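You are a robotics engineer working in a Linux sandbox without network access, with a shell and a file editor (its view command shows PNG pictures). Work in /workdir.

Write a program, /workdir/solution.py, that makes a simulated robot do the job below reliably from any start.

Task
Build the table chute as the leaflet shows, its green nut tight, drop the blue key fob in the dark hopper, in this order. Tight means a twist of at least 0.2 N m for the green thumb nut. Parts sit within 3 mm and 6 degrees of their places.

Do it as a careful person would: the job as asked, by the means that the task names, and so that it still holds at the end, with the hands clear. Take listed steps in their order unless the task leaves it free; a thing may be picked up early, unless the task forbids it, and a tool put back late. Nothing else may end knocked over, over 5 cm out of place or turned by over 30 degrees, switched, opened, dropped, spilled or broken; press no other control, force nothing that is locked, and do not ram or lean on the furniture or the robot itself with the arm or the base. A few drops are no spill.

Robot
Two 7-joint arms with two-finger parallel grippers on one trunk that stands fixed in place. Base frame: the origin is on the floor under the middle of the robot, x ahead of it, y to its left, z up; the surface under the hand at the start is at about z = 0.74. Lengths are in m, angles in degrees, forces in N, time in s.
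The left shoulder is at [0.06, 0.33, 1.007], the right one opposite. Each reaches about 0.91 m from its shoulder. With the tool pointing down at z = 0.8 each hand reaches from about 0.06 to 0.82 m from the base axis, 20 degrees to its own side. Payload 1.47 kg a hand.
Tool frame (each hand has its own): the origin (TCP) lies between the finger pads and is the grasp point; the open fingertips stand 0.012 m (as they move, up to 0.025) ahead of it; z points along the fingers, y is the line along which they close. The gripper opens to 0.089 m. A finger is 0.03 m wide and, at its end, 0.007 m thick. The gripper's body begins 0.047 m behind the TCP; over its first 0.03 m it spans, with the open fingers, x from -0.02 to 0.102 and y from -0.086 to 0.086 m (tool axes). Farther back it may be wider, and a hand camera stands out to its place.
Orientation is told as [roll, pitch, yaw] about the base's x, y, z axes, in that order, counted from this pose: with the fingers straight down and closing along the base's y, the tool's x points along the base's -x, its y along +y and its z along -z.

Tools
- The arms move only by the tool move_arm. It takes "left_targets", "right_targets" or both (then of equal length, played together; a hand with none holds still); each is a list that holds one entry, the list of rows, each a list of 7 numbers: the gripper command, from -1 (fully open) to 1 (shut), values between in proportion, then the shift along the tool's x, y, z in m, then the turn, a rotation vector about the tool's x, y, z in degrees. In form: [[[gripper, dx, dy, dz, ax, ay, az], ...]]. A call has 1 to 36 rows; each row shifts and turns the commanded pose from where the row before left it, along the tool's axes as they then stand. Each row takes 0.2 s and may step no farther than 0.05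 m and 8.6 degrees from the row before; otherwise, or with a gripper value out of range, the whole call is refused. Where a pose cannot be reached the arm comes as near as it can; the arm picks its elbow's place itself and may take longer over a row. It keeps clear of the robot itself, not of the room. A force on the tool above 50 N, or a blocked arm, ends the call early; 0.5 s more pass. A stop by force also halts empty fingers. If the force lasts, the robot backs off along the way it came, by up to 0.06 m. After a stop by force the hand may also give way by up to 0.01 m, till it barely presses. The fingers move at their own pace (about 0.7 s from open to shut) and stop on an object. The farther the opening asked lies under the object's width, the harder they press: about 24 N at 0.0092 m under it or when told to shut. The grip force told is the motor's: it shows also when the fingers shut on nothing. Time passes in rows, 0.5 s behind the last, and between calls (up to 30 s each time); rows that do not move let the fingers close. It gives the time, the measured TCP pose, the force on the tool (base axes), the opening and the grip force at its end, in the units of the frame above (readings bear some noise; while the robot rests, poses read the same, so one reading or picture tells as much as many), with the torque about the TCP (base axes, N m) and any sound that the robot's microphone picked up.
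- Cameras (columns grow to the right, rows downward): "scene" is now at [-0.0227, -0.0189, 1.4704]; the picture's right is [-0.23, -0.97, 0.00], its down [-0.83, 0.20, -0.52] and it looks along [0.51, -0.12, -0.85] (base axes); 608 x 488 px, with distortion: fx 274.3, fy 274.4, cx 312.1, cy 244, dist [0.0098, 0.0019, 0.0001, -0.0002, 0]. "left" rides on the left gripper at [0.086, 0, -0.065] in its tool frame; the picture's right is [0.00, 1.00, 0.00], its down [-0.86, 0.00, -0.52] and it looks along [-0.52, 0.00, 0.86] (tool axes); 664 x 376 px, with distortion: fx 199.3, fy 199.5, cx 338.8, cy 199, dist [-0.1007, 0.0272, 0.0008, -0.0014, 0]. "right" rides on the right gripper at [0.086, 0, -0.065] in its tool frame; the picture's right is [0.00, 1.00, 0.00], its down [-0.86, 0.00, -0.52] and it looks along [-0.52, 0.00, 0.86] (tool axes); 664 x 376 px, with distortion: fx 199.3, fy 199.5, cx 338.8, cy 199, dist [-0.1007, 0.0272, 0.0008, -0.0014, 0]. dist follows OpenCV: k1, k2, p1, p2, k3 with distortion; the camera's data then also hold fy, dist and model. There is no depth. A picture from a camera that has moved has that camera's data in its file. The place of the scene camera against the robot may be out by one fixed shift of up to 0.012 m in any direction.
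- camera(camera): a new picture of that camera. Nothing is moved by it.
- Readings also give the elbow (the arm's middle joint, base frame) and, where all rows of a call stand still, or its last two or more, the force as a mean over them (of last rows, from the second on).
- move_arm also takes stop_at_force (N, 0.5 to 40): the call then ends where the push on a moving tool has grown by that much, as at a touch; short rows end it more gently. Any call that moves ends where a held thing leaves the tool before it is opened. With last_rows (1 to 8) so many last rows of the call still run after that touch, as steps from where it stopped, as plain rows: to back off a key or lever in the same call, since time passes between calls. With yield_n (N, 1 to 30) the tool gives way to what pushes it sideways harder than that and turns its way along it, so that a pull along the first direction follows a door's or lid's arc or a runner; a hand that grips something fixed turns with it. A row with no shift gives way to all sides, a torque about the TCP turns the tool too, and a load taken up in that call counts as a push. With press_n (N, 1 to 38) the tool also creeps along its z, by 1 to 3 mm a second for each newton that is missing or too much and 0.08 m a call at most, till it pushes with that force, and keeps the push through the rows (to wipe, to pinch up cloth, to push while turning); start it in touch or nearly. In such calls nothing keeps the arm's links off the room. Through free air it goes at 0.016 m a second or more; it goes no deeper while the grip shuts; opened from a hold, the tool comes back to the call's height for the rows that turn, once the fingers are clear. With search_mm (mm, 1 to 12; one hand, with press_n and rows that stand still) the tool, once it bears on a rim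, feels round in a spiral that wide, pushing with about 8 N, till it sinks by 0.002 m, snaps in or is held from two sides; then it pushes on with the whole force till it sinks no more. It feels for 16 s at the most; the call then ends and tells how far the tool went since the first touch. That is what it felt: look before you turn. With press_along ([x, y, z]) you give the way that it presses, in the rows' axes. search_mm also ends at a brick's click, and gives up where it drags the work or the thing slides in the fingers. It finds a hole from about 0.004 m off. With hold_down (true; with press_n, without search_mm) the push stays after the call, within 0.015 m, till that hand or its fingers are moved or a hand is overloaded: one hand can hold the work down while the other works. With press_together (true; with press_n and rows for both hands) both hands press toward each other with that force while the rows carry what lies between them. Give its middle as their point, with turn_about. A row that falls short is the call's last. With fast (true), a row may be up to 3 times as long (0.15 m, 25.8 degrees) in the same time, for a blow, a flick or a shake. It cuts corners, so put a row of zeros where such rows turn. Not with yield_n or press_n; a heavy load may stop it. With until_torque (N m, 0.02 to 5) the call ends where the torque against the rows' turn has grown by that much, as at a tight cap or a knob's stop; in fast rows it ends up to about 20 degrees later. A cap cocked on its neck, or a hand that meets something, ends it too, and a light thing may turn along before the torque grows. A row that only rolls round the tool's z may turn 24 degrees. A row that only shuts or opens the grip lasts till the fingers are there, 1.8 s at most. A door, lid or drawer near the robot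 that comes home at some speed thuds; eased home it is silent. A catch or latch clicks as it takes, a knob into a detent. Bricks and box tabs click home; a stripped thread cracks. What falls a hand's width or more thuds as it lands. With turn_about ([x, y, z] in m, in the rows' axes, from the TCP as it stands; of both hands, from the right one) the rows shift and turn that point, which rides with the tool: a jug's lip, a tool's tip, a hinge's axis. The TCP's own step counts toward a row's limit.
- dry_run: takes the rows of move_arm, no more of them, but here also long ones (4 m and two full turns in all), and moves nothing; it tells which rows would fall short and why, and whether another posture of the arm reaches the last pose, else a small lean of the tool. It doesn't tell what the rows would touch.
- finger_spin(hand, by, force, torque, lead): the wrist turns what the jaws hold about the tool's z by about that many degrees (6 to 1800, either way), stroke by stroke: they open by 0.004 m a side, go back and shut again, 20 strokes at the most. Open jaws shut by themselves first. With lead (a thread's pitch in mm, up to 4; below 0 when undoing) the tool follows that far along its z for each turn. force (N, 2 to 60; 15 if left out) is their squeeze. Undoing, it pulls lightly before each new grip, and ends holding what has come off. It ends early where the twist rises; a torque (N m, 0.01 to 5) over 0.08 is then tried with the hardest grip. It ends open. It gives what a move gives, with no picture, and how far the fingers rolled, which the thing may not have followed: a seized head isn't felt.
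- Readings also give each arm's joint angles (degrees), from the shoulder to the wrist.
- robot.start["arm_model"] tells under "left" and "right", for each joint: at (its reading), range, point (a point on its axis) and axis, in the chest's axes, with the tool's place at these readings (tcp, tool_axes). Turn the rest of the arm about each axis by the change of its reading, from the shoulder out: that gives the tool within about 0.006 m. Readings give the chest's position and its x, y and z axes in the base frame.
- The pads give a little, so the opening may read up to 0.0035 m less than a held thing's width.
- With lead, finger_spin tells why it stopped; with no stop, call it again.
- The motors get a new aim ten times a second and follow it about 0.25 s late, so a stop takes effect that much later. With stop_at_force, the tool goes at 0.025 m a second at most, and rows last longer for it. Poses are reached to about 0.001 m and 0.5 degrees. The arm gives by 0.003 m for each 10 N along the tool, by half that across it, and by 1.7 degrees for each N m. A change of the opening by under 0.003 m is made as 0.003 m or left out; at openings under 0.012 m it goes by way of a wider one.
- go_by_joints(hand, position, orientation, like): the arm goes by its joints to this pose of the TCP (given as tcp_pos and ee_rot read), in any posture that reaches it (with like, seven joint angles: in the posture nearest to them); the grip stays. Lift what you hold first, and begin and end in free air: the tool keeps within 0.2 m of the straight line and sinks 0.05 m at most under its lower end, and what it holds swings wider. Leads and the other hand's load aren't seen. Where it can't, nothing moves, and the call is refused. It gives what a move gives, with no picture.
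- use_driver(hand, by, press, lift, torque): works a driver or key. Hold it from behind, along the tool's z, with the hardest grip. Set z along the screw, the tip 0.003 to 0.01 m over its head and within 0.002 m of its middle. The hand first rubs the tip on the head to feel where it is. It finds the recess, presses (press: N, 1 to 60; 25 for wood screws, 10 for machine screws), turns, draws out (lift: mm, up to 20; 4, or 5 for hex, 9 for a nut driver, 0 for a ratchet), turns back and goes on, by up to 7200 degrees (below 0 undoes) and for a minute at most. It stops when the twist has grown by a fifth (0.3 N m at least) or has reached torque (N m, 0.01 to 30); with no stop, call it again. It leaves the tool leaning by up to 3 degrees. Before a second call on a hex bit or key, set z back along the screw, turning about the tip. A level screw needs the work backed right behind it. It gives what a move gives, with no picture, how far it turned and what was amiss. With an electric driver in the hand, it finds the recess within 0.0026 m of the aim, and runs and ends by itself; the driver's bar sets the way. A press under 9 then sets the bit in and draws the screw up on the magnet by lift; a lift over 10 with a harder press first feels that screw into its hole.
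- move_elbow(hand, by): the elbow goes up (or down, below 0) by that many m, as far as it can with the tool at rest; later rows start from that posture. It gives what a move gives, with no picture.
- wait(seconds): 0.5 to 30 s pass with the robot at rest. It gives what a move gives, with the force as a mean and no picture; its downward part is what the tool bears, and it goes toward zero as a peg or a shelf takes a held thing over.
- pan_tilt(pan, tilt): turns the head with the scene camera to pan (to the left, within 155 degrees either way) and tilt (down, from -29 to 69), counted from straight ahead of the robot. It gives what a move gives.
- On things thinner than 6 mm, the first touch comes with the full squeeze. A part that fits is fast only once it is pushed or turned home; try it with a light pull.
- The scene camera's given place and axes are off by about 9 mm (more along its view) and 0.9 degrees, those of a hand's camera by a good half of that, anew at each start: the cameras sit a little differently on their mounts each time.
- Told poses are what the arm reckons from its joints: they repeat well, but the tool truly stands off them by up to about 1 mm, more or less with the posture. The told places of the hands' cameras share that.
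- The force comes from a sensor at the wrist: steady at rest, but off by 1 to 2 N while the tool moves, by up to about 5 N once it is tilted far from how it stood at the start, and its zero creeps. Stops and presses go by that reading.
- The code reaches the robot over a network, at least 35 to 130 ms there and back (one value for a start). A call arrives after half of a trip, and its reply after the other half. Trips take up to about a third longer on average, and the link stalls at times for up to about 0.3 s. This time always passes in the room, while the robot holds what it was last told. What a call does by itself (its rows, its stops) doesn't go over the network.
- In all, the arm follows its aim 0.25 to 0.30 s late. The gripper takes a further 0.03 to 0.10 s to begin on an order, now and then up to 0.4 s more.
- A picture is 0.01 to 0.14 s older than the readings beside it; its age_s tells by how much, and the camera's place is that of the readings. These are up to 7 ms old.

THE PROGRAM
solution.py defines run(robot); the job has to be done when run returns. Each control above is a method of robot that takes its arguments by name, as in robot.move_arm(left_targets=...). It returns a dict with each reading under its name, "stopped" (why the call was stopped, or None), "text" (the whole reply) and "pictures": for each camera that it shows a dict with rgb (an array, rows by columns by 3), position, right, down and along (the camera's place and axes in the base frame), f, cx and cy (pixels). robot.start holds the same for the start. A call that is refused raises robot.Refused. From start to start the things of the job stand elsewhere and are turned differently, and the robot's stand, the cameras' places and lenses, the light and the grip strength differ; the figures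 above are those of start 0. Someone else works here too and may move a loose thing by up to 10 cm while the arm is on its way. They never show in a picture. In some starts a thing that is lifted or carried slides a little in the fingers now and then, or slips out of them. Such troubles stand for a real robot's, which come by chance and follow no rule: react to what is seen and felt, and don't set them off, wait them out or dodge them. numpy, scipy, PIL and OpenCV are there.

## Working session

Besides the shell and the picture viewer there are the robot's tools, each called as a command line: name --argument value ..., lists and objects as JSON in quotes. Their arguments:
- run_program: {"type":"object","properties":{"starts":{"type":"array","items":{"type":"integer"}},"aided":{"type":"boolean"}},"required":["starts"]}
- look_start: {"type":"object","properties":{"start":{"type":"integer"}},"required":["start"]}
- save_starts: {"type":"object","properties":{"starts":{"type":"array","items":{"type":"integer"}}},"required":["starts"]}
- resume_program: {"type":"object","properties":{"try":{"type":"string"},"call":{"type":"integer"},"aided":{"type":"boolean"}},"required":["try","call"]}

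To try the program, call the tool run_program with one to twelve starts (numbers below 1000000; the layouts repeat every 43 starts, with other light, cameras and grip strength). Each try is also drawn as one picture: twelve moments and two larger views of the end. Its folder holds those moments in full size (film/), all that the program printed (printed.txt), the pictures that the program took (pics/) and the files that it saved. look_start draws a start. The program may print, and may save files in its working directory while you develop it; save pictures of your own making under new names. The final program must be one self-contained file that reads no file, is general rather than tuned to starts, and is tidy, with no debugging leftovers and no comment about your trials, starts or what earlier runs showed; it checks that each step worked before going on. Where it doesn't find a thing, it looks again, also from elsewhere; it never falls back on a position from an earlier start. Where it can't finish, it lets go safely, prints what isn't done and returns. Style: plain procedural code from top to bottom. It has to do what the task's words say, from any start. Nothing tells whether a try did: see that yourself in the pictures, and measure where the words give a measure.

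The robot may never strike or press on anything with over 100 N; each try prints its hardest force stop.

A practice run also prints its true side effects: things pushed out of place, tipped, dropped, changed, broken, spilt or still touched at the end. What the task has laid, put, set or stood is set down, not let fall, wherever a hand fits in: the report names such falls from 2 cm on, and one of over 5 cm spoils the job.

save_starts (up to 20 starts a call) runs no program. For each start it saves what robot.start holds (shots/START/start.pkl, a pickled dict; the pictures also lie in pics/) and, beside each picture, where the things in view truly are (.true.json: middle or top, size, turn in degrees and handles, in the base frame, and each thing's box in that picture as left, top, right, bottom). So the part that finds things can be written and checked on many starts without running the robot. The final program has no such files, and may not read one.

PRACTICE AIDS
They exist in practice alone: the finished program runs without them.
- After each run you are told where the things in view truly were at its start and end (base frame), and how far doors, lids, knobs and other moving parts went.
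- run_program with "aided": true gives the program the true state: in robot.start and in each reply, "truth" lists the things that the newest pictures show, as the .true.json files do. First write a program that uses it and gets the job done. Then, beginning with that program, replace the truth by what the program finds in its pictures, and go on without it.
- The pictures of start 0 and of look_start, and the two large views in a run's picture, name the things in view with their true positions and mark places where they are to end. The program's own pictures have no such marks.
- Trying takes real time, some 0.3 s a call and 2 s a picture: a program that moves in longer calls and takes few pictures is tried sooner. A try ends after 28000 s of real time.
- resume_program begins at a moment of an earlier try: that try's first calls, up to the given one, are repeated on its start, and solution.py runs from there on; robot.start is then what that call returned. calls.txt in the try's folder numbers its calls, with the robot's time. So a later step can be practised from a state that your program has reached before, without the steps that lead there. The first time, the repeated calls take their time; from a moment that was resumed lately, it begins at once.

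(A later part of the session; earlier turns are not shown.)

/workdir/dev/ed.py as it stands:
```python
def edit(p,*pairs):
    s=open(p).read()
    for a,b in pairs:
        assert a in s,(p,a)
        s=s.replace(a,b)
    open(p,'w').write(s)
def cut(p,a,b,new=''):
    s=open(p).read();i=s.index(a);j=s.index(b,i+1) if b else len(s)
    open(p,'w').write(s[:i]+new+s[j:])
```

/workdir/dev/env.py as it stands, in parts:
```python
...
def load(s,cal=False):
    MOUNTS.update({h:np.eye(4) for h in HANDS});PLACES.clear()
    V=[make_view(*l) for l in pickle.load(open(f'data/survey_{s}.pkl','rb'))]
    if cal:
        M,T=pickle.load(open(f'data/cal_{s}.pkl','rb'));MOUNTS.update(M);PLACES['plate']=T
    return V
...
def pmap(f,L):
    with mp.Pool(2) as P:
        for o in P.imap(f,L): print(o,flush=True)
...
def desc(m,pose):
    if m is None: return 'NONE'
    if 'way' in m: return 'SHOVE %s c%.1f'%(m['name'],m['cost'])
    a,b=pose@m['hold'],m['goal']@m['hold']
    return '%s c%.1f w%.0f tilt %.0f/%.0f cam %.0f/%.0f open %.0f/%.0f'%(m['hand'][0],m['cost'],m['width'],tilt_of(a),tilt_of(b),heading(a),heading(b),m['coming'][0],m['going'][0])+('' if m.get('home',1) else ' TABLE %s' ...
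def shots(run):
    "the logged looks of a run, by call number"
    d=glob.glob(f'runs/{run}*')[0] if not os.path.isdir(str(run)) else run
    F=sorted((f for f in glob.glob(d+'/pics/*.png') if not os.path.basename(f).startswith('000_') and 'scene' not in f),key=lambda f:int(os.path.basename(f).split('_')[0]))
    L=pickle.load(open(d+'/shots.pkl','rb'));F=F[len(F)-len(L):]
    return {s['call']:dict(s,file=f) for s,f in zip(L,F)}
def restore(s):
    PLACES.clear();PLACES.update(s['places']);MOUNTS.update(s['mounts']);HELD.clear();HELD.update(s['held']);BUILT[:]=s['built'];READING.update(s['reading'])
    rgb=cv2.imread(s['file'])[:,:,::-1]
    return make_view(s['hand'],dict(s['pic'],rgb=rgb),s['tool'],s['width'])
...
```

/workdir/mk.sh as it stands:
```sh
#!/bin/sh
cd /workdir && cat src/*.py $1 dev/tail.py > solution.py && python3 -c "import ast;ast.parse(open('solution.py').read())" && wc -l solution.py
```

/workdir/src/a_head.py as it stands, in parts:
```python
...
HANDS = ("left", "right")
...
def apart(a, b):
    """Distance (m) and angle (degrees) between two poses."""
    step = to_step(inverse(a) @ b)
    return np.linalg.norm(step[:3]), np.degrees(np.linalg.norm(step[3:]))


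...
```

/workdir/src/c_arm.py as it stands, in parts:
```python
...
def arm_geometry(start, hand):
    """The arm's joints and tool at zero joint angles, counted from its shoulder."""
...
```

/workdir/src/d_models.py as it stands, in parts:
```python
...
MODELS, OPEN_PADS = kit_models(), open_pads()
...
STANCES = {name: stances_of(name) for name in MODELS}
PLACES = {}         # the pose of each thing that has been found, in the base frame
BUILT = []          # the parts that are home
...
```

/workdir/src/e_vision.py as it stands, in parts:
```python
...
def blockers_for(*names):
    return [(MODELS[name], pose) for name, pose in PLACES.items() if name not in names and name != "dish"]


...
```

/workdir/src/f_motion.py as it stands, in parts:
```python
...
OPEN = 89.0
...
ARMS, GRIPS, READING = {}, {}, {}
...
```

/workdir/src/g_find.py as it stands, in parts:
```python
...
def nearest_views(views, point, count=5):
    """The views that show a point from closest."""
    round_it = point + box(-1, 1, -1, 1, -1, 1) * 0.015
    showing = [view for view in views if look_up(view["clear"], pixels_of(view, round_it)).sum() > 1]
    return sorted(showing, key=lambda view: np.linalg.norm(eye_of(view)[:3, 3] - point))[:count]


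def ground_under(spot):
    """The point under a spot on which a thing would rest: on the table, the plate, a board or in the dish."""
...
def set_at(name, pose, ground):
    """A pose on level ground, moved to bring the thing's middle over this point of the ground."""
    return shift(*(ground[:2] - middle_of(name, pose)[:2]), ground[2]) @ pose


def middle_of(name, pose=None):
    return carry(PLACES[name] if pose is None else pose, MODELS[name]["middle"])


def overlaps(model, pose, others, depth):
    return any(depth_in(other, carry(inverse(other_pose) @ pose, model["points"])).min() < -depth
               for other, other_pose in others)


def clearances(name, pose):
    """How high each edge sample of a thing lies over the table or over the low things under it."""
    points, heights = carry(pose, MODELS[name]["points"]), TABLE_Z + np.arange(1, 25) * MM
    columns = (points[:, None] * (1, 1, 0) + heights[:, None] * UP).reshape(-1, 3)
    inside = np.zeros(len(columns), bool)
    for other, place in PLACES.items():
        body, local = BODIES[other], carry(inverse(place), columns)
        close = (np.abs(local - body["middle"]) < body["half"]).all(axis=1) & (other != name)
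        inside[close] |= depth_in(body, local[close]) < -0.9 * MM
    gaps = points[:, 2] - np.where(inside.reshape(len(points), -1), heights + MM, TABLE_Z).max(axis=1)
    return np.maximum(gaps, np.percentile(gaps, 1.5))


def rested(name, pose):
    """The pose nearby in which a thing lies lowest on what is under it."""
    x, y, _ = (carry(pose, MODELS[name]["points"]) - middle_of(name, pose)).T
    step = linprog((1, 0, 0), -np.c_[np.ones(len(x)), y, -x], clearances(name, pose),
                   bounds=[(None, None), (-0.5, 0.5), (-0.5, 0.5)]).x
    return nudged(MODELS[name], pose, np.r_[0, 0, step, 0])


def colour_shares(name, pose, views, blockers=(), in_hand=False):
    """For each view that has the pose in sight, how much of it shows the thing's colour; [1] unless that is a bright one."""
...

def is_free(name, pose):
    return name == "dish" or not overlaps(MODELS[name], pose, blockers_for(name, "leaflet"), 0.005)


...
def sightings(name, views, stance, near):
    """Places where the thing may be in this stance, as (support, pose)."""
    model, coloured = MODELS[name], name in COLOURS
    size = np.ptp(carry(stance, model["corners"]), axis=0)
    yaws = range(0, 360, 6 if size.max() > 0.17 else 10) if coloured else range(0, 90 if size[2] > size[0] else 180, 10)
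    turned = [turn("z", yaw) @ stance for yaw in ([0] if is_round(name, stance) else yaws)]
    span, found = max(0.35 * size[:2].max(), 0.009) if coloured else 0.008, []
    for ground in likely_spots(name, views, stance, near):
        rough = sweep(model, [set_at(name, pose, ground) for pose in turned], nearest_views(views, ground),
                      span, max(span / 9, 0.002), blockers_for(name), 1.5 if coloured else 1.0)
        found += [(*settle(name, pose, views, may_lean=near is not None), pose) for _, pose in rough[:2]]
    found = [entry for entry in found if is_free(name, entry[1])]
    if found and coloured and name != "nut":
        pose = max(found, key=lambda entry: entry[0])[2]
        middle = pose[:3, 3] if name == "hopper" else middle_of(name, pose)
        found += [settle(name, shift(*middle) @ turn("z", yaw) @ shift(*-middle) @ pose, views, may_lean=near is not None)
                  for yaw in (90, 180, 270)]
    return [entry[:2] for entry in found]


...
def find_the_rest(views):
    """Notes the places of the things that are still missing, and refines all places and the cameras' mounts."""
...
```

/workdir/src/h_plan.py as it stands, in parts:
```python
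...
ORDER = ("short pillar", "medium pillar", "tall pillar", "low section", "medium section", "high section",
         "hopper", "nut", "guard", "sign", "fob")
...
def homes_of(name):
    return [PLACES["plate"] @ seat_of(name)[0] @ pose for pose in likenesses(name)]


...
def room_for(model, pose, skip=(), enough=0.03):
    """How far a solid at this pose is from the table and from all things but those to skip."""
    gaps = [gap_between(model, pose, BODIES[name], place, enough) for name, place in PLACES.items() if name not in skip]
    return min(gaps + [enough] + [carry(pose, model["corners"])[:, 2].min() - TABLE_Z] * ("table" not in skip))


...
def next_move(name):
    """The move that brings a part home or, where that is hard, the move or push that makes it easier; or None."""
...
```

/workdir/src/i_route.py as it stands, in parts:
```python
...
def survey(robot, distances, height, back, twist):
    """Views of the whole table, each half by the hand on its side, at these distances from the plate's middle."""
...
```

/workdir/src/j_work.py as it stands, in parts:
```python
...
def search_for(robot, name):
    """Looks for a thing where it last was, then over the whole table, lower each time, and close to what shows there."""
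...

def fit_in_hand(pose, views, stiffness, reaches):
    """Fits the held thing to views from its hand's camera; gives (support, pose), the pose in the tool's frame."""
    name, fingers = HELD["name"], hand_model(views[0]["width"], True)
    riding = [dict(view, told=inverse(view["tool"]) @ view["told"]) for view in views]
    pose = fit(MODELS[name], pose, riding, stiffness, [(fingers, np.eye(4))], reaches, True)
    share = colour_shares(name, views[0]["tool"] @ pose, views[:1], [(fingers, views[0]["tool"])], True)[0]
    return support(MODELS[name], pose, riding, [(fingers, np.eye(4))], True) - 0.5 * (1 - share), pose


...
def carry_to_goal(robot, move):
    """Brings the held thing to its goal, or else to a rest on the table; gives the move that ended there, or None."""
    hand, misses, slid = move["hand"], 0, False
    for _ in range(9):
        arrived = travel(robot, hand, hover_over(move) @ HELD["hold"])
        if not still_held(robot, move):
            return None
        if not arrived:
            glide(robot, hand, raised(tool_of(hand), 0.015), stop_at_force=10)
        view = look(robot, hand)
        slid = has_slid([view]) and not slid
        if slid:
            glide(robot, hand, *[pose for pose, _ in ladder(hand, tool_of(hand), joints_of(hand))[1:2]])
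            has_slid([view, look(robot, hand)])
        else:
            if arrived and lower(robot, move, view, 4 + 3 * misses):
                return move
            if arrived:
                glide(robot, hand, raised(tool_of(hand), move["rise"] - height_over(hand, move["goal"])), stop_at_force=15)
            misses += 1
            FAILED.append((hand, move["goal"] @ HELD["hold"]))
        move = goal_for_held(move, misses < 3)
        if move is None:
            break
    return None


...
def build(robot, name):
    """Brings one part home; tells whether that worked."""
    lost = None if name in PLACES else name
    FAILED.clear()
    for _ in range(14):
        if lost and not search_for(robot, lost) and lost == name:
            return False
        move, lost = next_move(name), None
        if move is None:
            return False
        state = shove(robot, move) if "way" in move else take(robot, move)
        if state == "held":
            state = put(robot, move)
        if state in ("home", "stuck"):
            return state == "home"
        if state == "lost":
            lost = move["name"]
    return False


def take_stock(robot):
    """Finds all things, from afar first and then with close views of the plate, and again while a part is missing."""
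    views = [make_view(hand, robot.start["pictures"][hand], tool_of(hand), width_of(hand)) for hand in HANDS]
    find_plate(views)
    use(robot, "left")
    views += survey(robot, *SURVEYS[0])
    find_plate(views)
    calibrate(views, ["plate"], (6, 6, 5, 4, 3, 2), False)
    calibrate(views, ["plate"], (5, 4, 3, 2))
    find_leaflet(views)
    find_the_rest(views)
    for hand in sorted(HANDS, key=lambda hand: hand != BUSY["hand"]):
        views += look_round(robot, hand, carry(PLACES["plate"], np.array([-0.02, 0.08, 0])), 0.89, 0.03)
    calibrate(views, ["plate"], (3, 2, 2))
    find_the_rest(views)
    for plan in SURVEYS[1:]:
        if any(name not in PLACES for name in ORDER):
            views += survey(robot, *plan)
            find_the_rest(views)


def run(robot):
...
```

```bash
cd /workdir; grep -n "overlaps\|is_free" src/*.py; python3 - <<'E'
import sys;sys.path.insert(0,'dev')
from ed import *
cut('src/g_find.py','def overlaps(','def clearances(')
edit('src/g_find.py',
('''def is_free(name, pose):
    return name == "dish" or not overlaps(MODELS[name], pose, blockers_for(name, "leaflet"), 0.005)
''','''def is_possible(name, pose, views):
    """Whether a thing at this pose cuts through no other and shows its colour where it is in sight."""
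    shares = colour_shares(name, pose, nearest_views(views, middle_of(name, pose)), blockers_for(name))
    return name == "dish" or max(shares) > 0.5 and room_for(MODELS[name], pose, [name, "leaflet", "dish", "table"], 0) > -0.005
'''),
('is_free(name, entry[1])','is_possible(name, entry[1], views)'))
edit('src/j_work.py',
('''def fit_in_hand(''','''def suppose_nut_hidden():
    """Takes a nut that shows nowhere to lie under the guard, if that is propped up on nothing known; tells whether it is."""
    if "nut" in PLACES or "guard" not in PLACES:
        return False
    middle = middle_of("guard")
    if middle[2] - middle_of("guard", rested("guard", PLACES["guard"]))[2] > 0.004:
        PLACES["nut"] = set_at("nut", STANCES["nut"][0], ground_under(middle))
    return "nut" in PLACES


def fit_in_hand('''),
('''        if lost and not search_for(robot, lost) and lost == name:
            return False
        move, lost = next_move(name), None
''','''        if lost and not search_for(robot, lost):
            suppose_nut_hidden()
        move, lost = name in PLACES and next_move(name), None
'''),
('''        if move is None:
            return False
        state = shove''','''        if not move:
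            return False
        state = shove'''),
('''            views += survey(robot, *plan)
            find_the_rest(views)
''','''            views += survey(robot, *plan)
            find_the_rest(views)
    suppose_nut_hidden()
'''))
edit('src/j_work.py',('''; tells whether it is."""
    if "nut" in PLACES or "guard" not in PLACES:
        return False
    middle = middle_of("guard")
    if middle[2] - middle_of("guard", rested("guard", PLACES["guard"]))[2] > 0.004:
        PLACES["nut"] = set_at("nut", STANCES["nut"][0], ground_under(middle))
    return "nut" in PLACES
''','''."""
    if "nut" not in PLACES and "guard" in PLACES:
        middle = middle_of("guard")
        if middle[2] - middle_of("guard", rested("guard", PLACES["guard"]))[2] > 0.004:
            PLACES["nut"] = set_at("nut", STANCES["nut"][0], ground_under(middle))
'''))
E
cat > dev/t26.py <<'E'
exec(open('dev/env.py').read())
def one(d):
    S=shots(d)
    calls=sorted(S)
    first=next(c for c in calls if 'short pillar' in S[c]['places'] and 'leaflet' in S[c]['places'] and c>41)
    V=[restore(S[c]) for c in calls if c<first][:16]
    restore(S[first]);old=dict(PLACES)
    for n in list(PLACES):
        if n not in ('plate','leaflet'): del PLACES[n]
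    t=time.time()
    find_the_rest(V[:8]);find_the_rest(V)
    o=d[5:]+' missing %s'%[n for n in old if n not in PLACES]+' off %s'%[(n,np.round(apart(old[n],PLACES[n]),3)) for n in old if n in PLACES and np.linalg.norm(middle_of(n)-middle_of(n,old[n]))>0.003]+' %.0fs'%(time.time()-t)
    if 'nut' not in PLACES:
        suppose_nut_hidden()
        st=pickle.load(open('shots/0/start.pkl','rb'))
        for h in HANDS: ARMS[h]=arm_geometry(st,h);GRIPS[h]=OPEN
        for n in ORDER[:7]:
            PLACES[n]=homes_of(n)[0];BUILT.append(n)
        m=next_move('nut');o+='\n'+m['name']+' '+desc(m,PLACES[m['name']])+' %.0fs'%(time.time()-t)
    return o
pmap(one,sys.argv[1:])
E
python3 dev/t26.py runs/023_start67 runs/023_start68 runs/023_start74 runs/022_start60 runs/022_start63 runs/022_start65
```

```text
src/g_find.py:120:def overlaps(model, pose, others, depth):
src/g_find.py:182:def is_free(name, pose):
src/g_find.py:183:    return name == "dish" or not overlaps(MODELS[name], pose, blockers_for(name, "leaflet"), 0.005)
src/g_find.py:211:    found = [entry for entry in found if is_free(name, entry[1])]
src/g_find.py:230:    return [entry for entry in found if is_free(name, entry[1])]
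023_start67 missing ['nut'] off [] 46s
guard r c2.3 w58 tilt 2/10 cam 17/0 open 78/78 TABLE [ 0.52 -0.27  0.74] 54s
023_start68 missing [] off [] 43s
023_start74 missing [] off [] 45s
022_start60 missing [] off [] 45s
022_start63 missing [] off [] 45s
022_start65 missing [] off [] 44s
```

```bash
cd /workdir; ./mk.sh; python3 -c "import ast;ast.parse(open('solution.py').read())"
```

```text
2212 solution.py
```

run_program --starts '[67,79,80,81,82,83,84,85,110]' --aided true

```text
start 67: the program ran to its end; ended at 1032 s after 542 calls; force stops 0; side effects: none; picture: runs/024_start67/film.png
truly, at the start (base frame, m): short pillar middle [0.722, 0.359, 0.773], turned 139.0 degrees; low slide section middle [0.284, 0.2, 0.774], turned -113.0 degrees; medium pillar middle [0.491, 0.379, 0.797], turned -96.0 degrees; medium slide section middle [0.321, 0.319, 0.777], turned -120.0 degrees; tall pillar middle [0.497, 0.439, 0.818], turned -96.0 degrees; high-walled slide section middle [0.588, 0.239, 0.781], turned 109.0 degrees; dark hopper middle [0.419, -0.259, 0.762], turned -3.0 degrees; green sign middle [0.297, -0.352, 0.763], turned -91.0 degrees; orange dish guard middle [0.475, -0.401, 0.752], turned 107.0 degrees; blue key fob middle [0.3, -0.209, 0.755], turned -91.0 degrees; dark hopper top [0.418, -0.287, 0.754], turned -3.0 degrees; clear dish middle [0.44, -0.066, 0.772], turned -90.0 degrees
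truly, at the end (base frame, m): low slide section middle [0.44, 0.023, 0.834], turned -90.0 degrees; medium pillar middle [0.44, 0.096, 0.799], turned 90.0 degrees; medium slide section middle [0.44, 0.089, 0.873], turned -90.0 degrees; tall pillar middle [0.44, 0.163, 0.82], turned 90.0 degrees; high-walled slide section middle [0.44, 0.158, 0.92], turned -90.0 degrees; dark hopper middle [0.469, 0.162, 0.984], turned -90.0 degrees; green sign middle [0.392, 0.096, 0.765], turned 90.0 degrees; orange dish guard middle [0.44, -0.146, 0.793], turned 180.0 degrees; green thumb nut middle [0.522, 0.162, 0.983], turned 55.0 degrees; blue key fob middle [0.428, -0.105, 0.756], turned -105.0 degrees; dark hopper top [0.44, 0.162, 0.976], turned -90.0 degrees

start 79: the program ran to its end; ended at 962 s after 512 calls; force stops 0; side effects: none; picture: runs/024_start79/film.png
truly, at the start (base frame, m): short pillar middle [0.76, 0.286, 0.773], turned -117.0 degrees; low slide section middle [0.468, 0.135, 0.774], turned -57.0 degrees; medium pillar middle [0.629, 0.299, 0.797], turned -90.0 degrees; medium slide section middle [0.477, 0.274, 0.777], turned -97.0 degrees; tall pillar middle [0.629, 0.359, 0.818], turned -90.0 degrees; high-walled slide section middle [0.664, 0.097, 0.781], turned -3.0 degrees; dark hopper middle [0.648, -0.408, 0.762], turned -75.0 degrees; green sign middle [0.501, -0.501, 0.763], turned -64.0 degrees; orange dish guard middle [0.441, -0.048, 0.745], turned 81.0 degrees; green thumb nut middle [0.723, -0.172, 0.747], turned 53.0 degrees; blue key fob middle [0.438, -0.373, 0.755], turned -64.0 degrees; dark hopper top [0.621, -0.415, 0.754], turned -75.0 degrees
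truly, at the end (base frame, m): low slide section middle [0.591, -0.128, 0.834], turned -90.0 degrees; medium pillar middle [0.59, -0.054, 0.799], turned -90.0 degrees; medium slide section middle [0.59, -0.061, 0.873], turned -90.0 degrees; tall pillar middle [0.59, 0.013, 0.82], turned 90.0 degrees; high-walled slide section middle [0.59, 0.008, 0.92], turned -90.0 degrees; dark hopper middle [0.619, 0.012, 0.984], turned -90.0 degrees; green sign middle [0.542, -0.054, 0.765], turned 90.0 degrees; orange dish guard middle [0.59, -0.294, 0.793], turned 180.0 degrees; green thumb nut middle [0.672, 0.012, 0.983], turned 74.0 degrees; blue key fob middle [0.573, -0.186, 0.756], turned -40.0 degrees; dark hopper top [0.59, 0.013, 0.976], turned -90.0 degrees; print board middle [0.471, -0.44, 0.751], turned -64.0 degrees

start 80: the program ran to its end; ended at 974 s after 487 calls; force stops 0; side effects: none; picture: runs/024_start80/film.png
truly, at the start (base frame, m): short pillar middle [0.703, 0.124, 0.773], turned -69.0 degrees; low slide section middle [0.388, 0.1, 0.774], turned -57.0 degrees; medium pillar middle [0.632, 0.313, 0.797], turned -129.0 degrees; medium slide section middle [0.499, 0.337, 0.777], turned -70.0 degrees; tall pillar middle [0.67, 0.36, 0.818], turned -129.0 degrees; high-walled slide section middle [0.398, 0.284, 0.781], turned 34.0 degrees; dark hopper middle [0.536, -0.345, 0.762], turned -118.0 degrees; green sign middle [0.367, -0.276, 0.763], turned -94.0 degrees; orange dish guard middle [0.384, 0.003, 0.745], turned 99.0 degrees; green thumb nut middle [0.65, -0.168, 0.747], turned -68.0 degrees; blue key fob middle [0.378, -0.133, 0.755], turned -94.0 degrees; dark hopper top [0.511, -0.332, 0.754], turned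 -118.0 degrees; print board middle [0.372, -0.208, 0.751], turned -94.0 degrees; clear dish middle [0.54, -0.166, 0.772], turned -90.0 degrees
truly, at the end (base frame, m): short pillar middle [0.54, -0.071, 0.781], turned 0.0 degrees; low slide section middle [0.541, -0.077, 0.834], turned -90.0 degrees; medium pillar middle [0.54, -0.004, 0.799], turned -90.0 degrees; medium slide section middle [0.54, -0.01, 0.873], turned -90.0 degrees; tall pillar middle [0.54, 0.063, 0.82], turned 90.0 degrees; high-walled slide section middle [0.54, 0.058, 0.92], turned -90.0 degrees; dark hopper middle [0.568, 0.063, 0.984], turned -90.0 degrees; green sign middle [0.492, -0.004, 0.765], turned 90.0 degrees; orange dish guard middle [0.54, -0.244, 0.793], turned -180.0 degrees; green thumb nut middle [0.622, 0.062, 0.983], turned -14.0 degrees; blue key fob middle [0.436, -0.11, 0.743], turned 73.0 degrees; dark hopper top [0.54, 0.063, 0.976], turned -90.0 degrees

start 81: the program ran to its end; ended at 988 s after 548 calls; force stops 0; side effects: none; picture: runs/024_start81/film.png
truly, at the start (base frame, m): short pillar middle [0.486, 0.228, 0.773], turned -128.0 degrees; low slide section middle [0.546, 0.272, 0.774], turned -93.0 degrees; medium pillar middle [0.766, 0.346, 0.797], turned -102.0 degrees; medium slide section middle [0.659, 0.311, 0.777], turned -74.0 degrees; tall pillar middle [0.778, 0.405, 0.818], turned -102.0 degrees; high-walled slide section middle [0.435, 0.086, 0.781], turned -149.0 degrees; dark hopper middle [0.599, -0.334, 0.762], turned 97.0 degrees; green sign middle [0.444, -0.3, 0.763], turned -86.0 degrees; orange dish guard middle [0.635, 0.034, 0.753], turned 145.0 degrees; green thumb nut middle [0.757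, -0.32, 0.747], turned 68.0 degrees; blue key fob middle [0.435, -0.158, 0.755], turned -86.0 degrees; dark hopper top [0.627, -0.331, 0.754], turned 97.0 degrees; print board middle [0.44, -0.232, 0.751], turned -86.0 degrees; clear dish middle [0.59, -0.116, 0.772], turned -90.0 degrees
truly, at the end (base frame, m): low slide section middle [0.59, -0.027, 0.834], turned -90.0 degrees; medium pillar middle [0.59, 0.046, 0.799], turned -90.0 degrees; medium slide section middle [0.59, 0.04, 0.873], turned -90.0 degrees; tall pillar middle [0.59, 0.113, 0.82], turned -90.0 degrees; high-walled slide section middle [0.59, 0.108, 0.92], turned -90.0 degrees; dark hopper middle [0.618, 0.113, 0.984], turned -90.0 degrees; green sign middle [0.542, 0.046, 0.765], turned 90.0 degrees; orange dish guard middle [0.59, -0.194, 0.793], turned -180.0 degrees; green thumb nut middle [0.672, 0.112, 0.983], turned 90.0 degrees; blue key fob middle [0.577, -0.147, 0.756], turned -6.0 degrees; dark hopper top [0.59, 0.113, 0.976], turned -90.0 degrees

start 82: the program ran to its end; ended at 733 s after 362 calls; force stops 0; side effects: none; picture: runs/024_start82/film.png
truly, at the start (base frame, m): short pillar middle [0.611, 0.0, 0.773], turned -174.0 degrees; low slide section middle [0.431, 0.174, 0.774], turned -82.0 degrees; medium pillar middle [0.591, 0.309, 0.797], turned -59.0 degrees; medium slide section middle [0.403, 0.3, 0.777], turned -62.0 degrees; tall pillar middle [0.56, 0.36, 0.818], turned -59.0 degrees; high-walled slide section middle [0.358, 0.077, 0.781], turned -41.0 degrees; dark hopper middle [0.563, -0.467, 0.762], turned 37.0 degrees; green sign middle [0.312, -0.353, 0.763], turned -89.0 degrees; orange dish guard middle [0.415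, -0.438, 0.745], turned 4.0 degrees; green thumb nut middle [0.51, -0.323, 0.747], turned -168.0 degrees; blue key fob middle [0.308, -0.21, 0.755], turned -89.0 degrees; dark hopper top [0.579, -0.49, 0.754], turned 37.0 degrees; print board middle [0.31, -0.285, 0.751], turned -89.0 degrees; clear dish middle [0.49, -0.166, 0.772], turned -90.0 degrees
truly, at the end (base frame, m): low slide section middle [0.49, -0.078, 0.834], turned -90.0 degrees; medium pillar middle [0.49, -0.004, 0.799], turned -90.0 degrees; medium slide section middle [0.49, -0.01, 0.873], turned -90.0 degrees; tall pillar middle [0.49, 0.063, 0.82], turned 0.0 degrees; high-walled slide section middle [0.49, 0.058, 0.92], turned -90.0 degrees; dark hopper middle [0.519, 0.062, 0.984], turned -91.0 degrees; green sign middle [0.442, -0.004, 0.765], turned 90.0 degrees; orange dish guard middle [0.49, -0.246, 0.793], turned 180.0 degrees; green thumb nut middle [0.572, 0.062, 0.983], turned -75.0 degrees; blue key fob middle [0.481, -0.184, 0.762], turned 108.0 degrees; dark hopper top [0.49, 0.063, 0.976], turned -91.0 degrees

start 83: the program ran to its end; ended at 1048 s after 655 calls; force stops 0; side effects: none; picture: runs/024_start83/film.png
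truly, at the start (base frame, m): short pillar middle [0.638, 0.445, 0.773], turned 74.0 degrees; low slide section middle [0.604, 0.238, 0.774], turned -54.0 degrees; medium pillar middle [0.745, 0.359, 0.797], turned -94.0 degrees; medium slide section middle [0.558, 0.383, 0.777], turned -61.0 degrees; tall pillar middle [0.749, 0.419, 0.818], turned -94.0 degrees; high-walled slide section middle [0.44, 0.244, 0.781], turned 172.0 degrees; dark hopper middle [0.703, -0.354, 0.762], turned -128.0 degrees; green sign middle [0.433, -0.363, 0.763], turned -88.0 degrees; orange dish guard middle [0.509, -0.338, 0.745], turned 157.0 degrees; green thumb nut middle [0.56, -0.422, 0.747], turned -65.0 degrees; blue key fob middle [0.429, -0.22, 0.755], turned -88.0 degrees; dark hopper top [0.68, -0.337, 0.754], turned -128.0 degrees; print board middle [0.431, -0.295, 0.751], turned -88.0 degrees
truly, at the end (base frame, m): low slide section middle [0.591, -0.027, 0.834], turned -90.0 degrees; medium pillar middle [0.59, 0.046, 0.799], turned -90.0 degrees; medium slide section middle [0.59, 0.04, 0.873], turned -90.0 degrees; tall pillar middle [0.59, 0.113, 0.82], turned -180.0 degrees; high-walled slide section middle [0.59, 0.108, 0.92], turned -90.0 degrees; dark hopper middle [0.618, 0.113, 0.984], turned -90.0 degrees; green sign middle [0.542, 0.046, 0.765], turned 90.0 degrees; orange dish guard middle [0.59, -0.194, 0.793], turned -180.0 degrees; green thumb nut middle [0.672, 0.112, 0.983], turned 118.0 degrees; blue key fob middle [0.581, -0.108, 0.762], turned 140.0 degrees; dark hopper top [0.59, 0.113, 0.976], turned -90.0 degrees

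start 84: the program ran to its end; ended at 910 s after 417 calls; force stops 0; side effects: none; picture: runs/024_start84/film.png
truly, at the start (base frame, m): short pillar middle [0.556, 0.221, 0.773], turned 49.0 degrees; low slide section middle [0.479, 0.185, 0.774], turned -92.0 degrees; medium pillar middle [0.683, 0.22, 0.797], turned -101.0 degrees; medium slide section middle [0.574, 0.336, 0.777], turned -55.0 degrees; tall pillar middle [0.694, 0.279, 0.818], turned -101.0 degrees; high-walled slide section middle [0.366, 0.089, 0.781], turned 107.0 degrees; dark hopper middle [0.563, -0.327, 0.762], turned -85.0 degrees; green sign middle [0.324, -0.283, 0.763], turned -98.0 degrees; orange dish guard middle [0.406, -0.451, 0.745], turned -166.0 degrees; green thumb nut middle [0.454, -0.335, 0.747], turned -1.0 degrees; blue key fob middle [0.344, -0.141, 0.755], turned -98.0 degrees; dark hopper top [0.535, -0.33, 0.754], turned -85.0 degrees; print board middle [0.334, -0.215, 0.751], turned -98.0 degrees; clear dish middle [0.49, -0.166, 0.772], turned -90.0 degrees
truly, at the end (base frame, m): low slide section middle [0.49, -0.078, 0.834], turned -90.0 degrees; medium pillar middle [0.49, -0.004, 0.799], turned -90.0 degrees; medium slide section middle [0.49, -0.011, 0.873], turned -90.0 degrees; tall pillar middle [0.49, 0.063, 0.82], turned -180.0 degrees; high-walled slide section middle [0.49, 0.058, 0.92], turned -90.0 degrees; dark hopper middle [0.519, 0.062, 0.984], turned -90.0 degrees; green sign middle [0.442, -0.004, 0.765], turned 90.0 degrees; orange dish guard middle [0.49, -0.244, 0.793], turned 180.0 degrees; green thumb nut middle [0.572, 0.062, 0.983], turned -42.0 degrees; blue key fob middle [0.52, -0.146, 0.756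], turned 81.0 degrees; dark hopper top [0.49, 0.062, 0.976], turned -90.0 degrees

start 85: the program ran to its end; ended at 846 s after 416 calls; force stops 0; side effects: none; picture: runs/024_start85/film.png
truly, at the start (base frame, m): short pillar middle [0.376, -0.012, 0.773], turned 58.0 degrees; low slide section middle [0.577, 0.191, 0.774], turned -103.0 degrees; medium pillar middle [0.699, 0.257, 0.797], turned -88.0 degrees; medium slide section middle [0.57, 0.34, 0.777], turned -107.0 degrees; tall pillar middle [0.696, 0.317, 0.818], turned -88.0 degrees; high-walled slide section middle [0.417, 0.186, 0.781], turned 33.0 degrees; dark hopper middle [0.592, -0.46, 0.762], turned 4.0 degrees; green sign middle [0.37, -0.418, 0.763], turned -89.0 degrees; orange dish guard middle [0.389, -0.146, 0.745], turned -110.0 degrees; green thumb nut middle [0.446, -0.348, 0.747], turned -113.0 degrees; blue key fob middle [0.369, -0.275, 0.755], turned -89.0 degrees; dark hopper top [0.593, -0.489, 0.754], turned 4.0 degrees; print board middle [0.369, -0.35, 0.751], turned -89.0 degrees; clear dish middle [0.54, -0.166, 0.772], turned -90.0 degrees
truly, at the end (base frame, m): low slide section middle [0.54, -0.078, 0.834], turned -90.0 degrees; medium pillar middle [0.54, -0.004, 0.799], turned -90.0 degrees; medium slide section middle [0.54, -0.01, 0.873], turned -90.0 degrees; tall pillar middle [0.54, 0.063, 0.82], turned 90.0 degrees; high-walled slide section middle [0.54, 0.058, 0.92], turned -90.0 degrees; dark hopper middle [0.568, 0.063, 0.984], turned -90.0 degrees; green sign middle [0.492, -0.004, 0.765], turned 90.0 degrees; orange dish guard middle [0.54, -0.244, 0.793], turned -180.0 degrees; green thumb nut middle [0.622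, 0.062, 0.983], turned 81.0 degrees; blue key fob middle [0.551, -0.211, 0.756], turned -48.0 degrees; dark hopper top [0.54, 0.063, 0.976], turned -90.0 degrees; print board middle [0.369, -0.35, 0.751], turned -89.0 degrees

start 110: the program ran to its end; ended at 1269 s after 626 calls; force stops 0; side effects: none; picture: runs/024_start110/film.png
truly, at the start (base frame, m): short pillar middle [0.722, 0.359, 0.773], turned 139.0 degrees; low slide section middle [0.284, 0.2, 0.774], turned -113.0 degrees; medium pillar middle [0.491, 0.379, 0.797], turned -96.0 degrees; medium slide section middle [0.321, 0.319, 0.777], turned -120.0 degrees; tall pillar middle [0.497, 0.439, 0.818], turned -96.0 degrees; high-walled slide section middle [0.588, 0.239, 0.781], turned 109.0 degrees; dark hopper middle [0.419, -0.259, 0.762], turned -3.0 degrees; green sign middle [0.297, -0.352, 0.763], turned -91.0 degrees; orange dish guard middle [0.475, -0.401, 0.752], turned 107.0 degrees; blue key fob middle [0.3, -0.209, 0.755], turned -91.0 degrees; dark hopper top [0.418, -0.287, 0.754], turned -3.0 degrees; clear dish middle [0.44, -0.066, 0.772], turned -90.0 degrees; print board middle [0.298, -0.284, 0.751], turned -91.0 degrees
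truly, at the end (base frame, m): low slide section middle [0.44, 0.023, 0.834], turned -90.0 degrees; medium pillar middle [0.44, 0.096, 0.799], turned 90.0 degrees; medium slide section middle [0.44, 0.09, 0.873], turned -90.0 degrees; tall pillar middle [0.44, 0.163, 0.82], turned 90.0 degrees; high-walled slide section middle [0.44, 0.158, 0.92], turned -90.0 degrees; dark hopper middle [0.469, 0.162, 0.984], turned -90.0 degrees; green sign middle [0.392, 0.097, 0.765], turned 90.0 degrees; orange dish guard middle [0.44, -0.144, 0.793], turned -180.0 degrees; green thumb nut middle [0.522, 0.162, 0.983], turned -100.0 degrees; blue key fob middle [0.43, -0.087, 0.756], turned -56.0 degrees; dark hopper top [0.44, 0.162, 0.976], turned -90.0 degrees
```

```bash
cd /workdir; N=30 python3 dev/sum.py 024 | cut -c1-200
```

```text
024_start67 calls 542 t 1031.8 aim 0.9 2.2 1.9 1.5 1.8 2.3 1.4 0.5 1.1 nut True M0.26
  20 = find_the_rest None [nut] cpu51
  41 = find_the_rest None [nut] cpu5
  78 = find_the_rest None [nut] cpu9
  141 = find_the_rest None [nut] cpu13
  222 #MOVED low slide section [0.284, 0.2, 0.774] -113.0 -> [0.252, 0.161, 0.774] -110.0 0
  223 = follow False sup 0.14
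  223 = take lost
  237 = search_near True true [252. 161. 774.] tilt 0 err [ 0. -0. 0.1] tilt 0 cpu4
  330 = next_move <guard right c3.2 w58 tilt 2/10 cam 17/0 open 78/78> TABLE [ 518.8 -266. 742.8] cpu8
  349 = put again
  352 = follow False sup 0.30
  352 = take lost
  361 = search_near True true [ 465. -403. 747.] tilt 0 err [ 0.3 0.8 -0.5] tilt 0 cpu1
024_start79 calls 512 t 961.6 aim 0.1 0.6 2.5 1.8 1.3 1.7 0.4 0.6 1.5 nut True M0.31
  404 = next_move <guard right c10.0 w58 tilt 2/0 cam 171/-90 open 78/78> TABLE [400.5 -62. 742.8] cpu45
  417 #SLID orange dish guard [-35.9 1.2 49.6] gravity [0. 0. 1.] tilt 81 80
  417 .go_by_joints r dt3.6 dq270 off137 [428.2 -25.2 833.7] F [ 0.4 -0.7 -0.5] w0.0 stopped: the held thing left the tool {stopped (right hand): the he
  418 #SLID orange dish guard [-9.5 15.1 18.4] gravity [0. 0. 1.] tilt 80 81
  430 = search_near True true [412. -58. 745.] tilt 81 err [ 0.7 0.7 -1.4] tilt 82 cpu15
  445 = has_slid True
  447 = has_slid True held[-1.4 0.5 2.7 0. 1.4 0. ]
  447 = goal_for_held <guard right c2.3 w58 tilt 49/49 cam 90/90 open 78/78>
  456 #MOVED orange dish guard [0.59, -0.297, 0.795] -180.0 -> [0.59, -0.294, 0.793] 180.0 3
  458 = sits_home False sup 0.56
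024_start80 calls 487 t 973.6 aim 0.8 1.2 0.7 2.5 2.8 2.7 2.5 0.5 1.0 nut True M0.20
  104 #SLID tall pillar [-81.9 67.8 201.5] gravity [-0. 0. 1.] tilt 0 90
  104 #MOVED pillar board [0.632, 0.313, 0.751] -129.0 -> [0.635, 0.32, 0.751] -129.0 0
  104 .go_by_joints l dt5.8 dq286 off47 [ 572.3 102. 1014.9] F [-0.1 -1.2 0.6] w0.0 stopped: the held thing left the tool {heard: thud, stopped (left ha
  117 = search_near True true [568. 206. 750.] tilt 90 err [ 0.1 0.7 -0.1] tilt 90 cpu35
  206 #MOVED high-walled slide section [0.542, 0.056, 0.92] -90.0 -> [0.54, 0.058, 0.92] -90.0 1
  221 #SLID dark hopper [-1.5 -0.3 4.9] gravity [-0.2 -0. 1. ] tilt 0 4
  228 #SLID dark hopper [ 3. 1.2 -10.1] gravity [-0.2 -0. 1. ] tilt 4 1
  383 = next_move <guard right c10.2 w58 tilt 2/0 cam -172/-90 open 78/78> TABLE [365. -12. 742.8] cpu45
  405 = put again cpu1
  421 = has_slid True
  423 = has_slid True held[ 1.4 0.5 -0.8 -0. 1.6 0. ]
  423 = goal_for_held <guard right c1.6 w58 tilt 38/38 cam 90/90 open 78/78>
  432 #MOVED orange dish guard [0.54, -0.246, 0.795] -180.0 -> [0.54, -0.244, 0.793] -180.0 3
  434 = sits_home False sup 0.51
024_start81 calls 548 t 987.8 aim 0.5 0.9 3.1 1.9 2.0 3.0 0.4 1.2 0.4 nut True M0.25
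  63 = next_move <guard left c6.2 w58 tilt 7/10 cam -125/0 open 65/78> TABLE [475.1 222.8 742.8] cpu12
  85 = put again
  124 !REFUSED go_by_joints it found no way there; nothing moved 125 128
  156 #SLID low slide section [-0.5 -0.3 4. ] gravity [-0. -0. 1.] tilt 0 2
  158 = has_slid True
  160 = has_slid True held[ 0.1 0.2 4.9 0. 2.4 -0. ]
  160 = goal_for_held <low section left c0.1 w56 tilt 2/2 cam -0/-90 open 76/76>
  189 = has_slid True
  191 = has_slid True held[-1. -0. 3.3 -0. -2.6 -0. ]
  191 = goal_for_held <medium section left c0.1 w56 tilt 3/3 cam 180/90 open 76/76>
  208 #MOVED high-walled slide section [0.435, 0.086, 0.781] -149.0 -> [0.405, 0.009, 0.781] -152.0 0
  209 = follow False sup 0.17
  209 = take lost
  218 = search_near True true [405. 9. 781.] tilt 0 err [-0.2 -1.7 0.4] tilt 0 cpu40
  252 #SLID dark hopper [-3. -0.6 5.1] gravity [-0.5 -0. 0.9] tilt 0 5
  256 = has_slid True
  258 = has_slid True held[-2. 0.4 5. 0. 4.9 -0. ]
  258 = goal_for_held <hopper right c1.0 w32 tilt 25/25 cam 90/0 open 52/52>
  491 #MOVED orange dish guard [0.59, -0.197, 0.795] -179.0 -> [0.59, -0.194, 0.793] -180.0 3
  493 = sits_home False sup 0.93
024_start82 calls 362 t 732.7 aim 0.5 0.7 1.6 1.4 1.8 2.9 1.7 0.3 0.4 nut True M0.33

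024_start83 calls 655 t 1048.0 aim 0.3 0.8 5.5 2.0 3.2 3.0 0.4 5.8 1.2 nut True M0.23
  175 .move_arm l 2 {stop_at_force: 15} [435.8 244.2 856.1] F [ 0.4 -0.1 0.2] w20.7 row 2: the held thing left the tool
  176 = take lost
  186 = search_near True true [435. 250. 781.] tilt 0 err [ 0.4 -0.4 0.4] tilt 0 cpu18
  223 = has_slid True
  225 = has_slid True held[-0.6 -0.2 1.5 0. 1.4 -0. ]
  225 = goal_for_held <hopper right c1.0 w32 tilt 29/29 cam 90/0 open 52/52>
  599 #MOVED orange dish guard [0.589, -0.193, 0.794] 180.0 -> [0.59, -0.196, 0.793] 180.0 0
  616 = has_slid True
  618 = has_slid True held[-1.5 0.1 1. -0. -2.4 0. ]
  618 = goal_for_held <sign right c0.7 w60 tilt 18/18 cam 90/-180 open 80/80>
024_start84 calls 417 t 910.4 aim 0.5 0.4 2.7 1.9 2.4 0.9 0.4 0.9 0.9 nut True M0.31
  55 #SLID short pillar [ -3.1 0.5 239.4] gravity [-0. 0. 1.] tilt 0 0
  55 .go_by_joints l dt1.9 dq252 off228 [ 556.7 195.1 1037.9] F [-1.4 0.3 0.1] w0.0 stopped: the held thing left the tool {heard: thud, stopped (left ha
  56 #SLID short pillar [ 0.2 -0.1 4.1] gravity [0. 0. 1.] tilt 0 0
  65 = search_near True true [557. 197. 773.] tilt 0 err [ 0.2 0.3 -0. ] tilt 0 cpu21
  185 #MOVED medium slide section [0.492, -0.013, 0.873] -90.0 -> [0.49, -0.011, 0.873] -90.0 1
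  193 #MOVED high-walled slide section [0.366, 0.089, 0.781] 107.0 -> [0.338, 0.039, 0.781] 98.0 0
  194 = follow False sup 0.09
  194 = take lost
  203 = search_near True true [338. 39. 781.] tilt 0 err [-0.2 0.2 0.4] tilt 0 cpu33
  206 = follow False sup 0.42
  206 = take lost
  215 = search_near True true [338. 39. 781.] tilt 0 err [-0. -0.2 0.4] tilt 0 cpu38
  235 .move_arm l 9 {stop_at_force: 5} [489.5 57.1 955.1] F [ 0.3 -0.3 0.4] w56.0 row 8: touch
  360 = has_slid True
  362 = has_slid True held[-0.3 0.6 1.5 -0. -2.1 0. ]
  362 = goal_for_held <guard right c2.4 w58 tilt 48/48 cam -90/-90 open 78/78>
  372 #MOVED orange dish guard [0.49, -0.247, 0.793] 180.0 -> [0.49, -0.247, 0.796] 180.0 1
  373 #MOVED orange dish guard [0.49, -0.247, 0.796] 180.0 -> [0.49, -0.244, 0.793] 180.0 3
024_start85 calls 416 t 845.7 aim 0.9 1.1 2.5 2.2 3.2 1.4 0.3 1.0 0.3 nut True M0.32
  182 .move_arm l 9 {stop_at_force: 5} [540.7 54.9 955.2] F [-1.2 0.6 0.8] w56.2 row 9: touch
  360 #MOVED orange dish guard [0.541, -0.247, 0.793] -180.0 -> [0.54, -0.247, 0.796] -180.0 2
  361 #MOVED orange dish guard [0.54, -0.247, 0.796] -180.0 -> [0.54, -0.244, 0.793] -180.0 3
  363 = sits_home False sup 0.63
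024_start110 calls 626 t 1269.0 aim 1.4 0.1 3.5 1.7 1.6 2.1 0.9 1.8 0.6 nut True M0.42
  90 #MOVED medium pillar [0.44, 0.095, 0.799] 90.0 -> [0.439, 0.096, 0.802] 90.0 1
  91 #MOVED medium pillar [0.439, 0.096, 0.802] 90.0 -> [0.44, 0.096, 0.799] 90.0 0
  167 .move_arm r 9 {stop_at_force: 5} [440.4 90.1 892.7] F [0.3 0.6 0.5] w56.0 row 8: touch
  183 #SLID high-walled slide section [-0. -0.2 5.8] gravity [0. 0. 1.] tilt 0 3
  188 = has_slid True
  189 #SLID high-walled slide section [-1.1 -0.6 3.5] gravity [0. 0. 1.] tilt 3 4
  190 = has_slid True held[-1.7 0.4 6.5 -0. -2.9 -0. ]
  190 = goal_for_held <high section left c0.1 w56 tilt 3/3 cam 180/90 open 76/76>
  194 = has_slid True
  224 = next_move <sign right c8.9 w60 tilt 20/20 cam -1/45 open 80/80> TABLE [266.1 -26.7 740. ] cpu27
  239 = has_slid True
  241 = has_slid True held[-0.5 0.2 2.2 -0. -0.7 -0. ]
  241 = goal_for_held <sign right c0.4 w60 tilt 19/19 cam 90/45 open 80/80> TABLE [266.1 -26.7 740. ]
  250 = put again cpu1
  250 = next_move <nut right c44.0 w27 tilt 0/35 cam 2/90 open 47/47> TABLE [295.9 78.7 751.1] cpu25
  254 = take again
  254 = next_move <nut right c44.0 w27 tilt 0/35 cam -6/90 open 47/47> TABLE [295.9 78.7 751.1] cpu24
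  257 = follow False sup 0.38
  257 = take lost
  266 = find_again False
  266 = search_near False true [ 466. -402. 747.] tilt 0 cpu1
  285 = find_again False
  332 = find_again False
  332 = search_near False true [ 466. -402. 747.] tilt 0 cpu1
  391 = find_again False cpu1
  391 = search_for False cpu11
  391 = next_move <guard right c2.1 w58 tilt 12/0 cam 18/-90 open 78/78> TABLE [ 566.7 -220. 742.8] cpu9
  410 = put again
  413 = follow False sup 0.33
  413 = take lost
  ...
  559 = sits_home False sup 0.54
  584 = has_slid True
  586 = has_slid True held[ 1.8 0. 4.5 0. 4.8 -0. ]
  586 = goal_for_held <sign right c1.0 w60 tilt 25/25 cam 90/-180 open 80/80>
```

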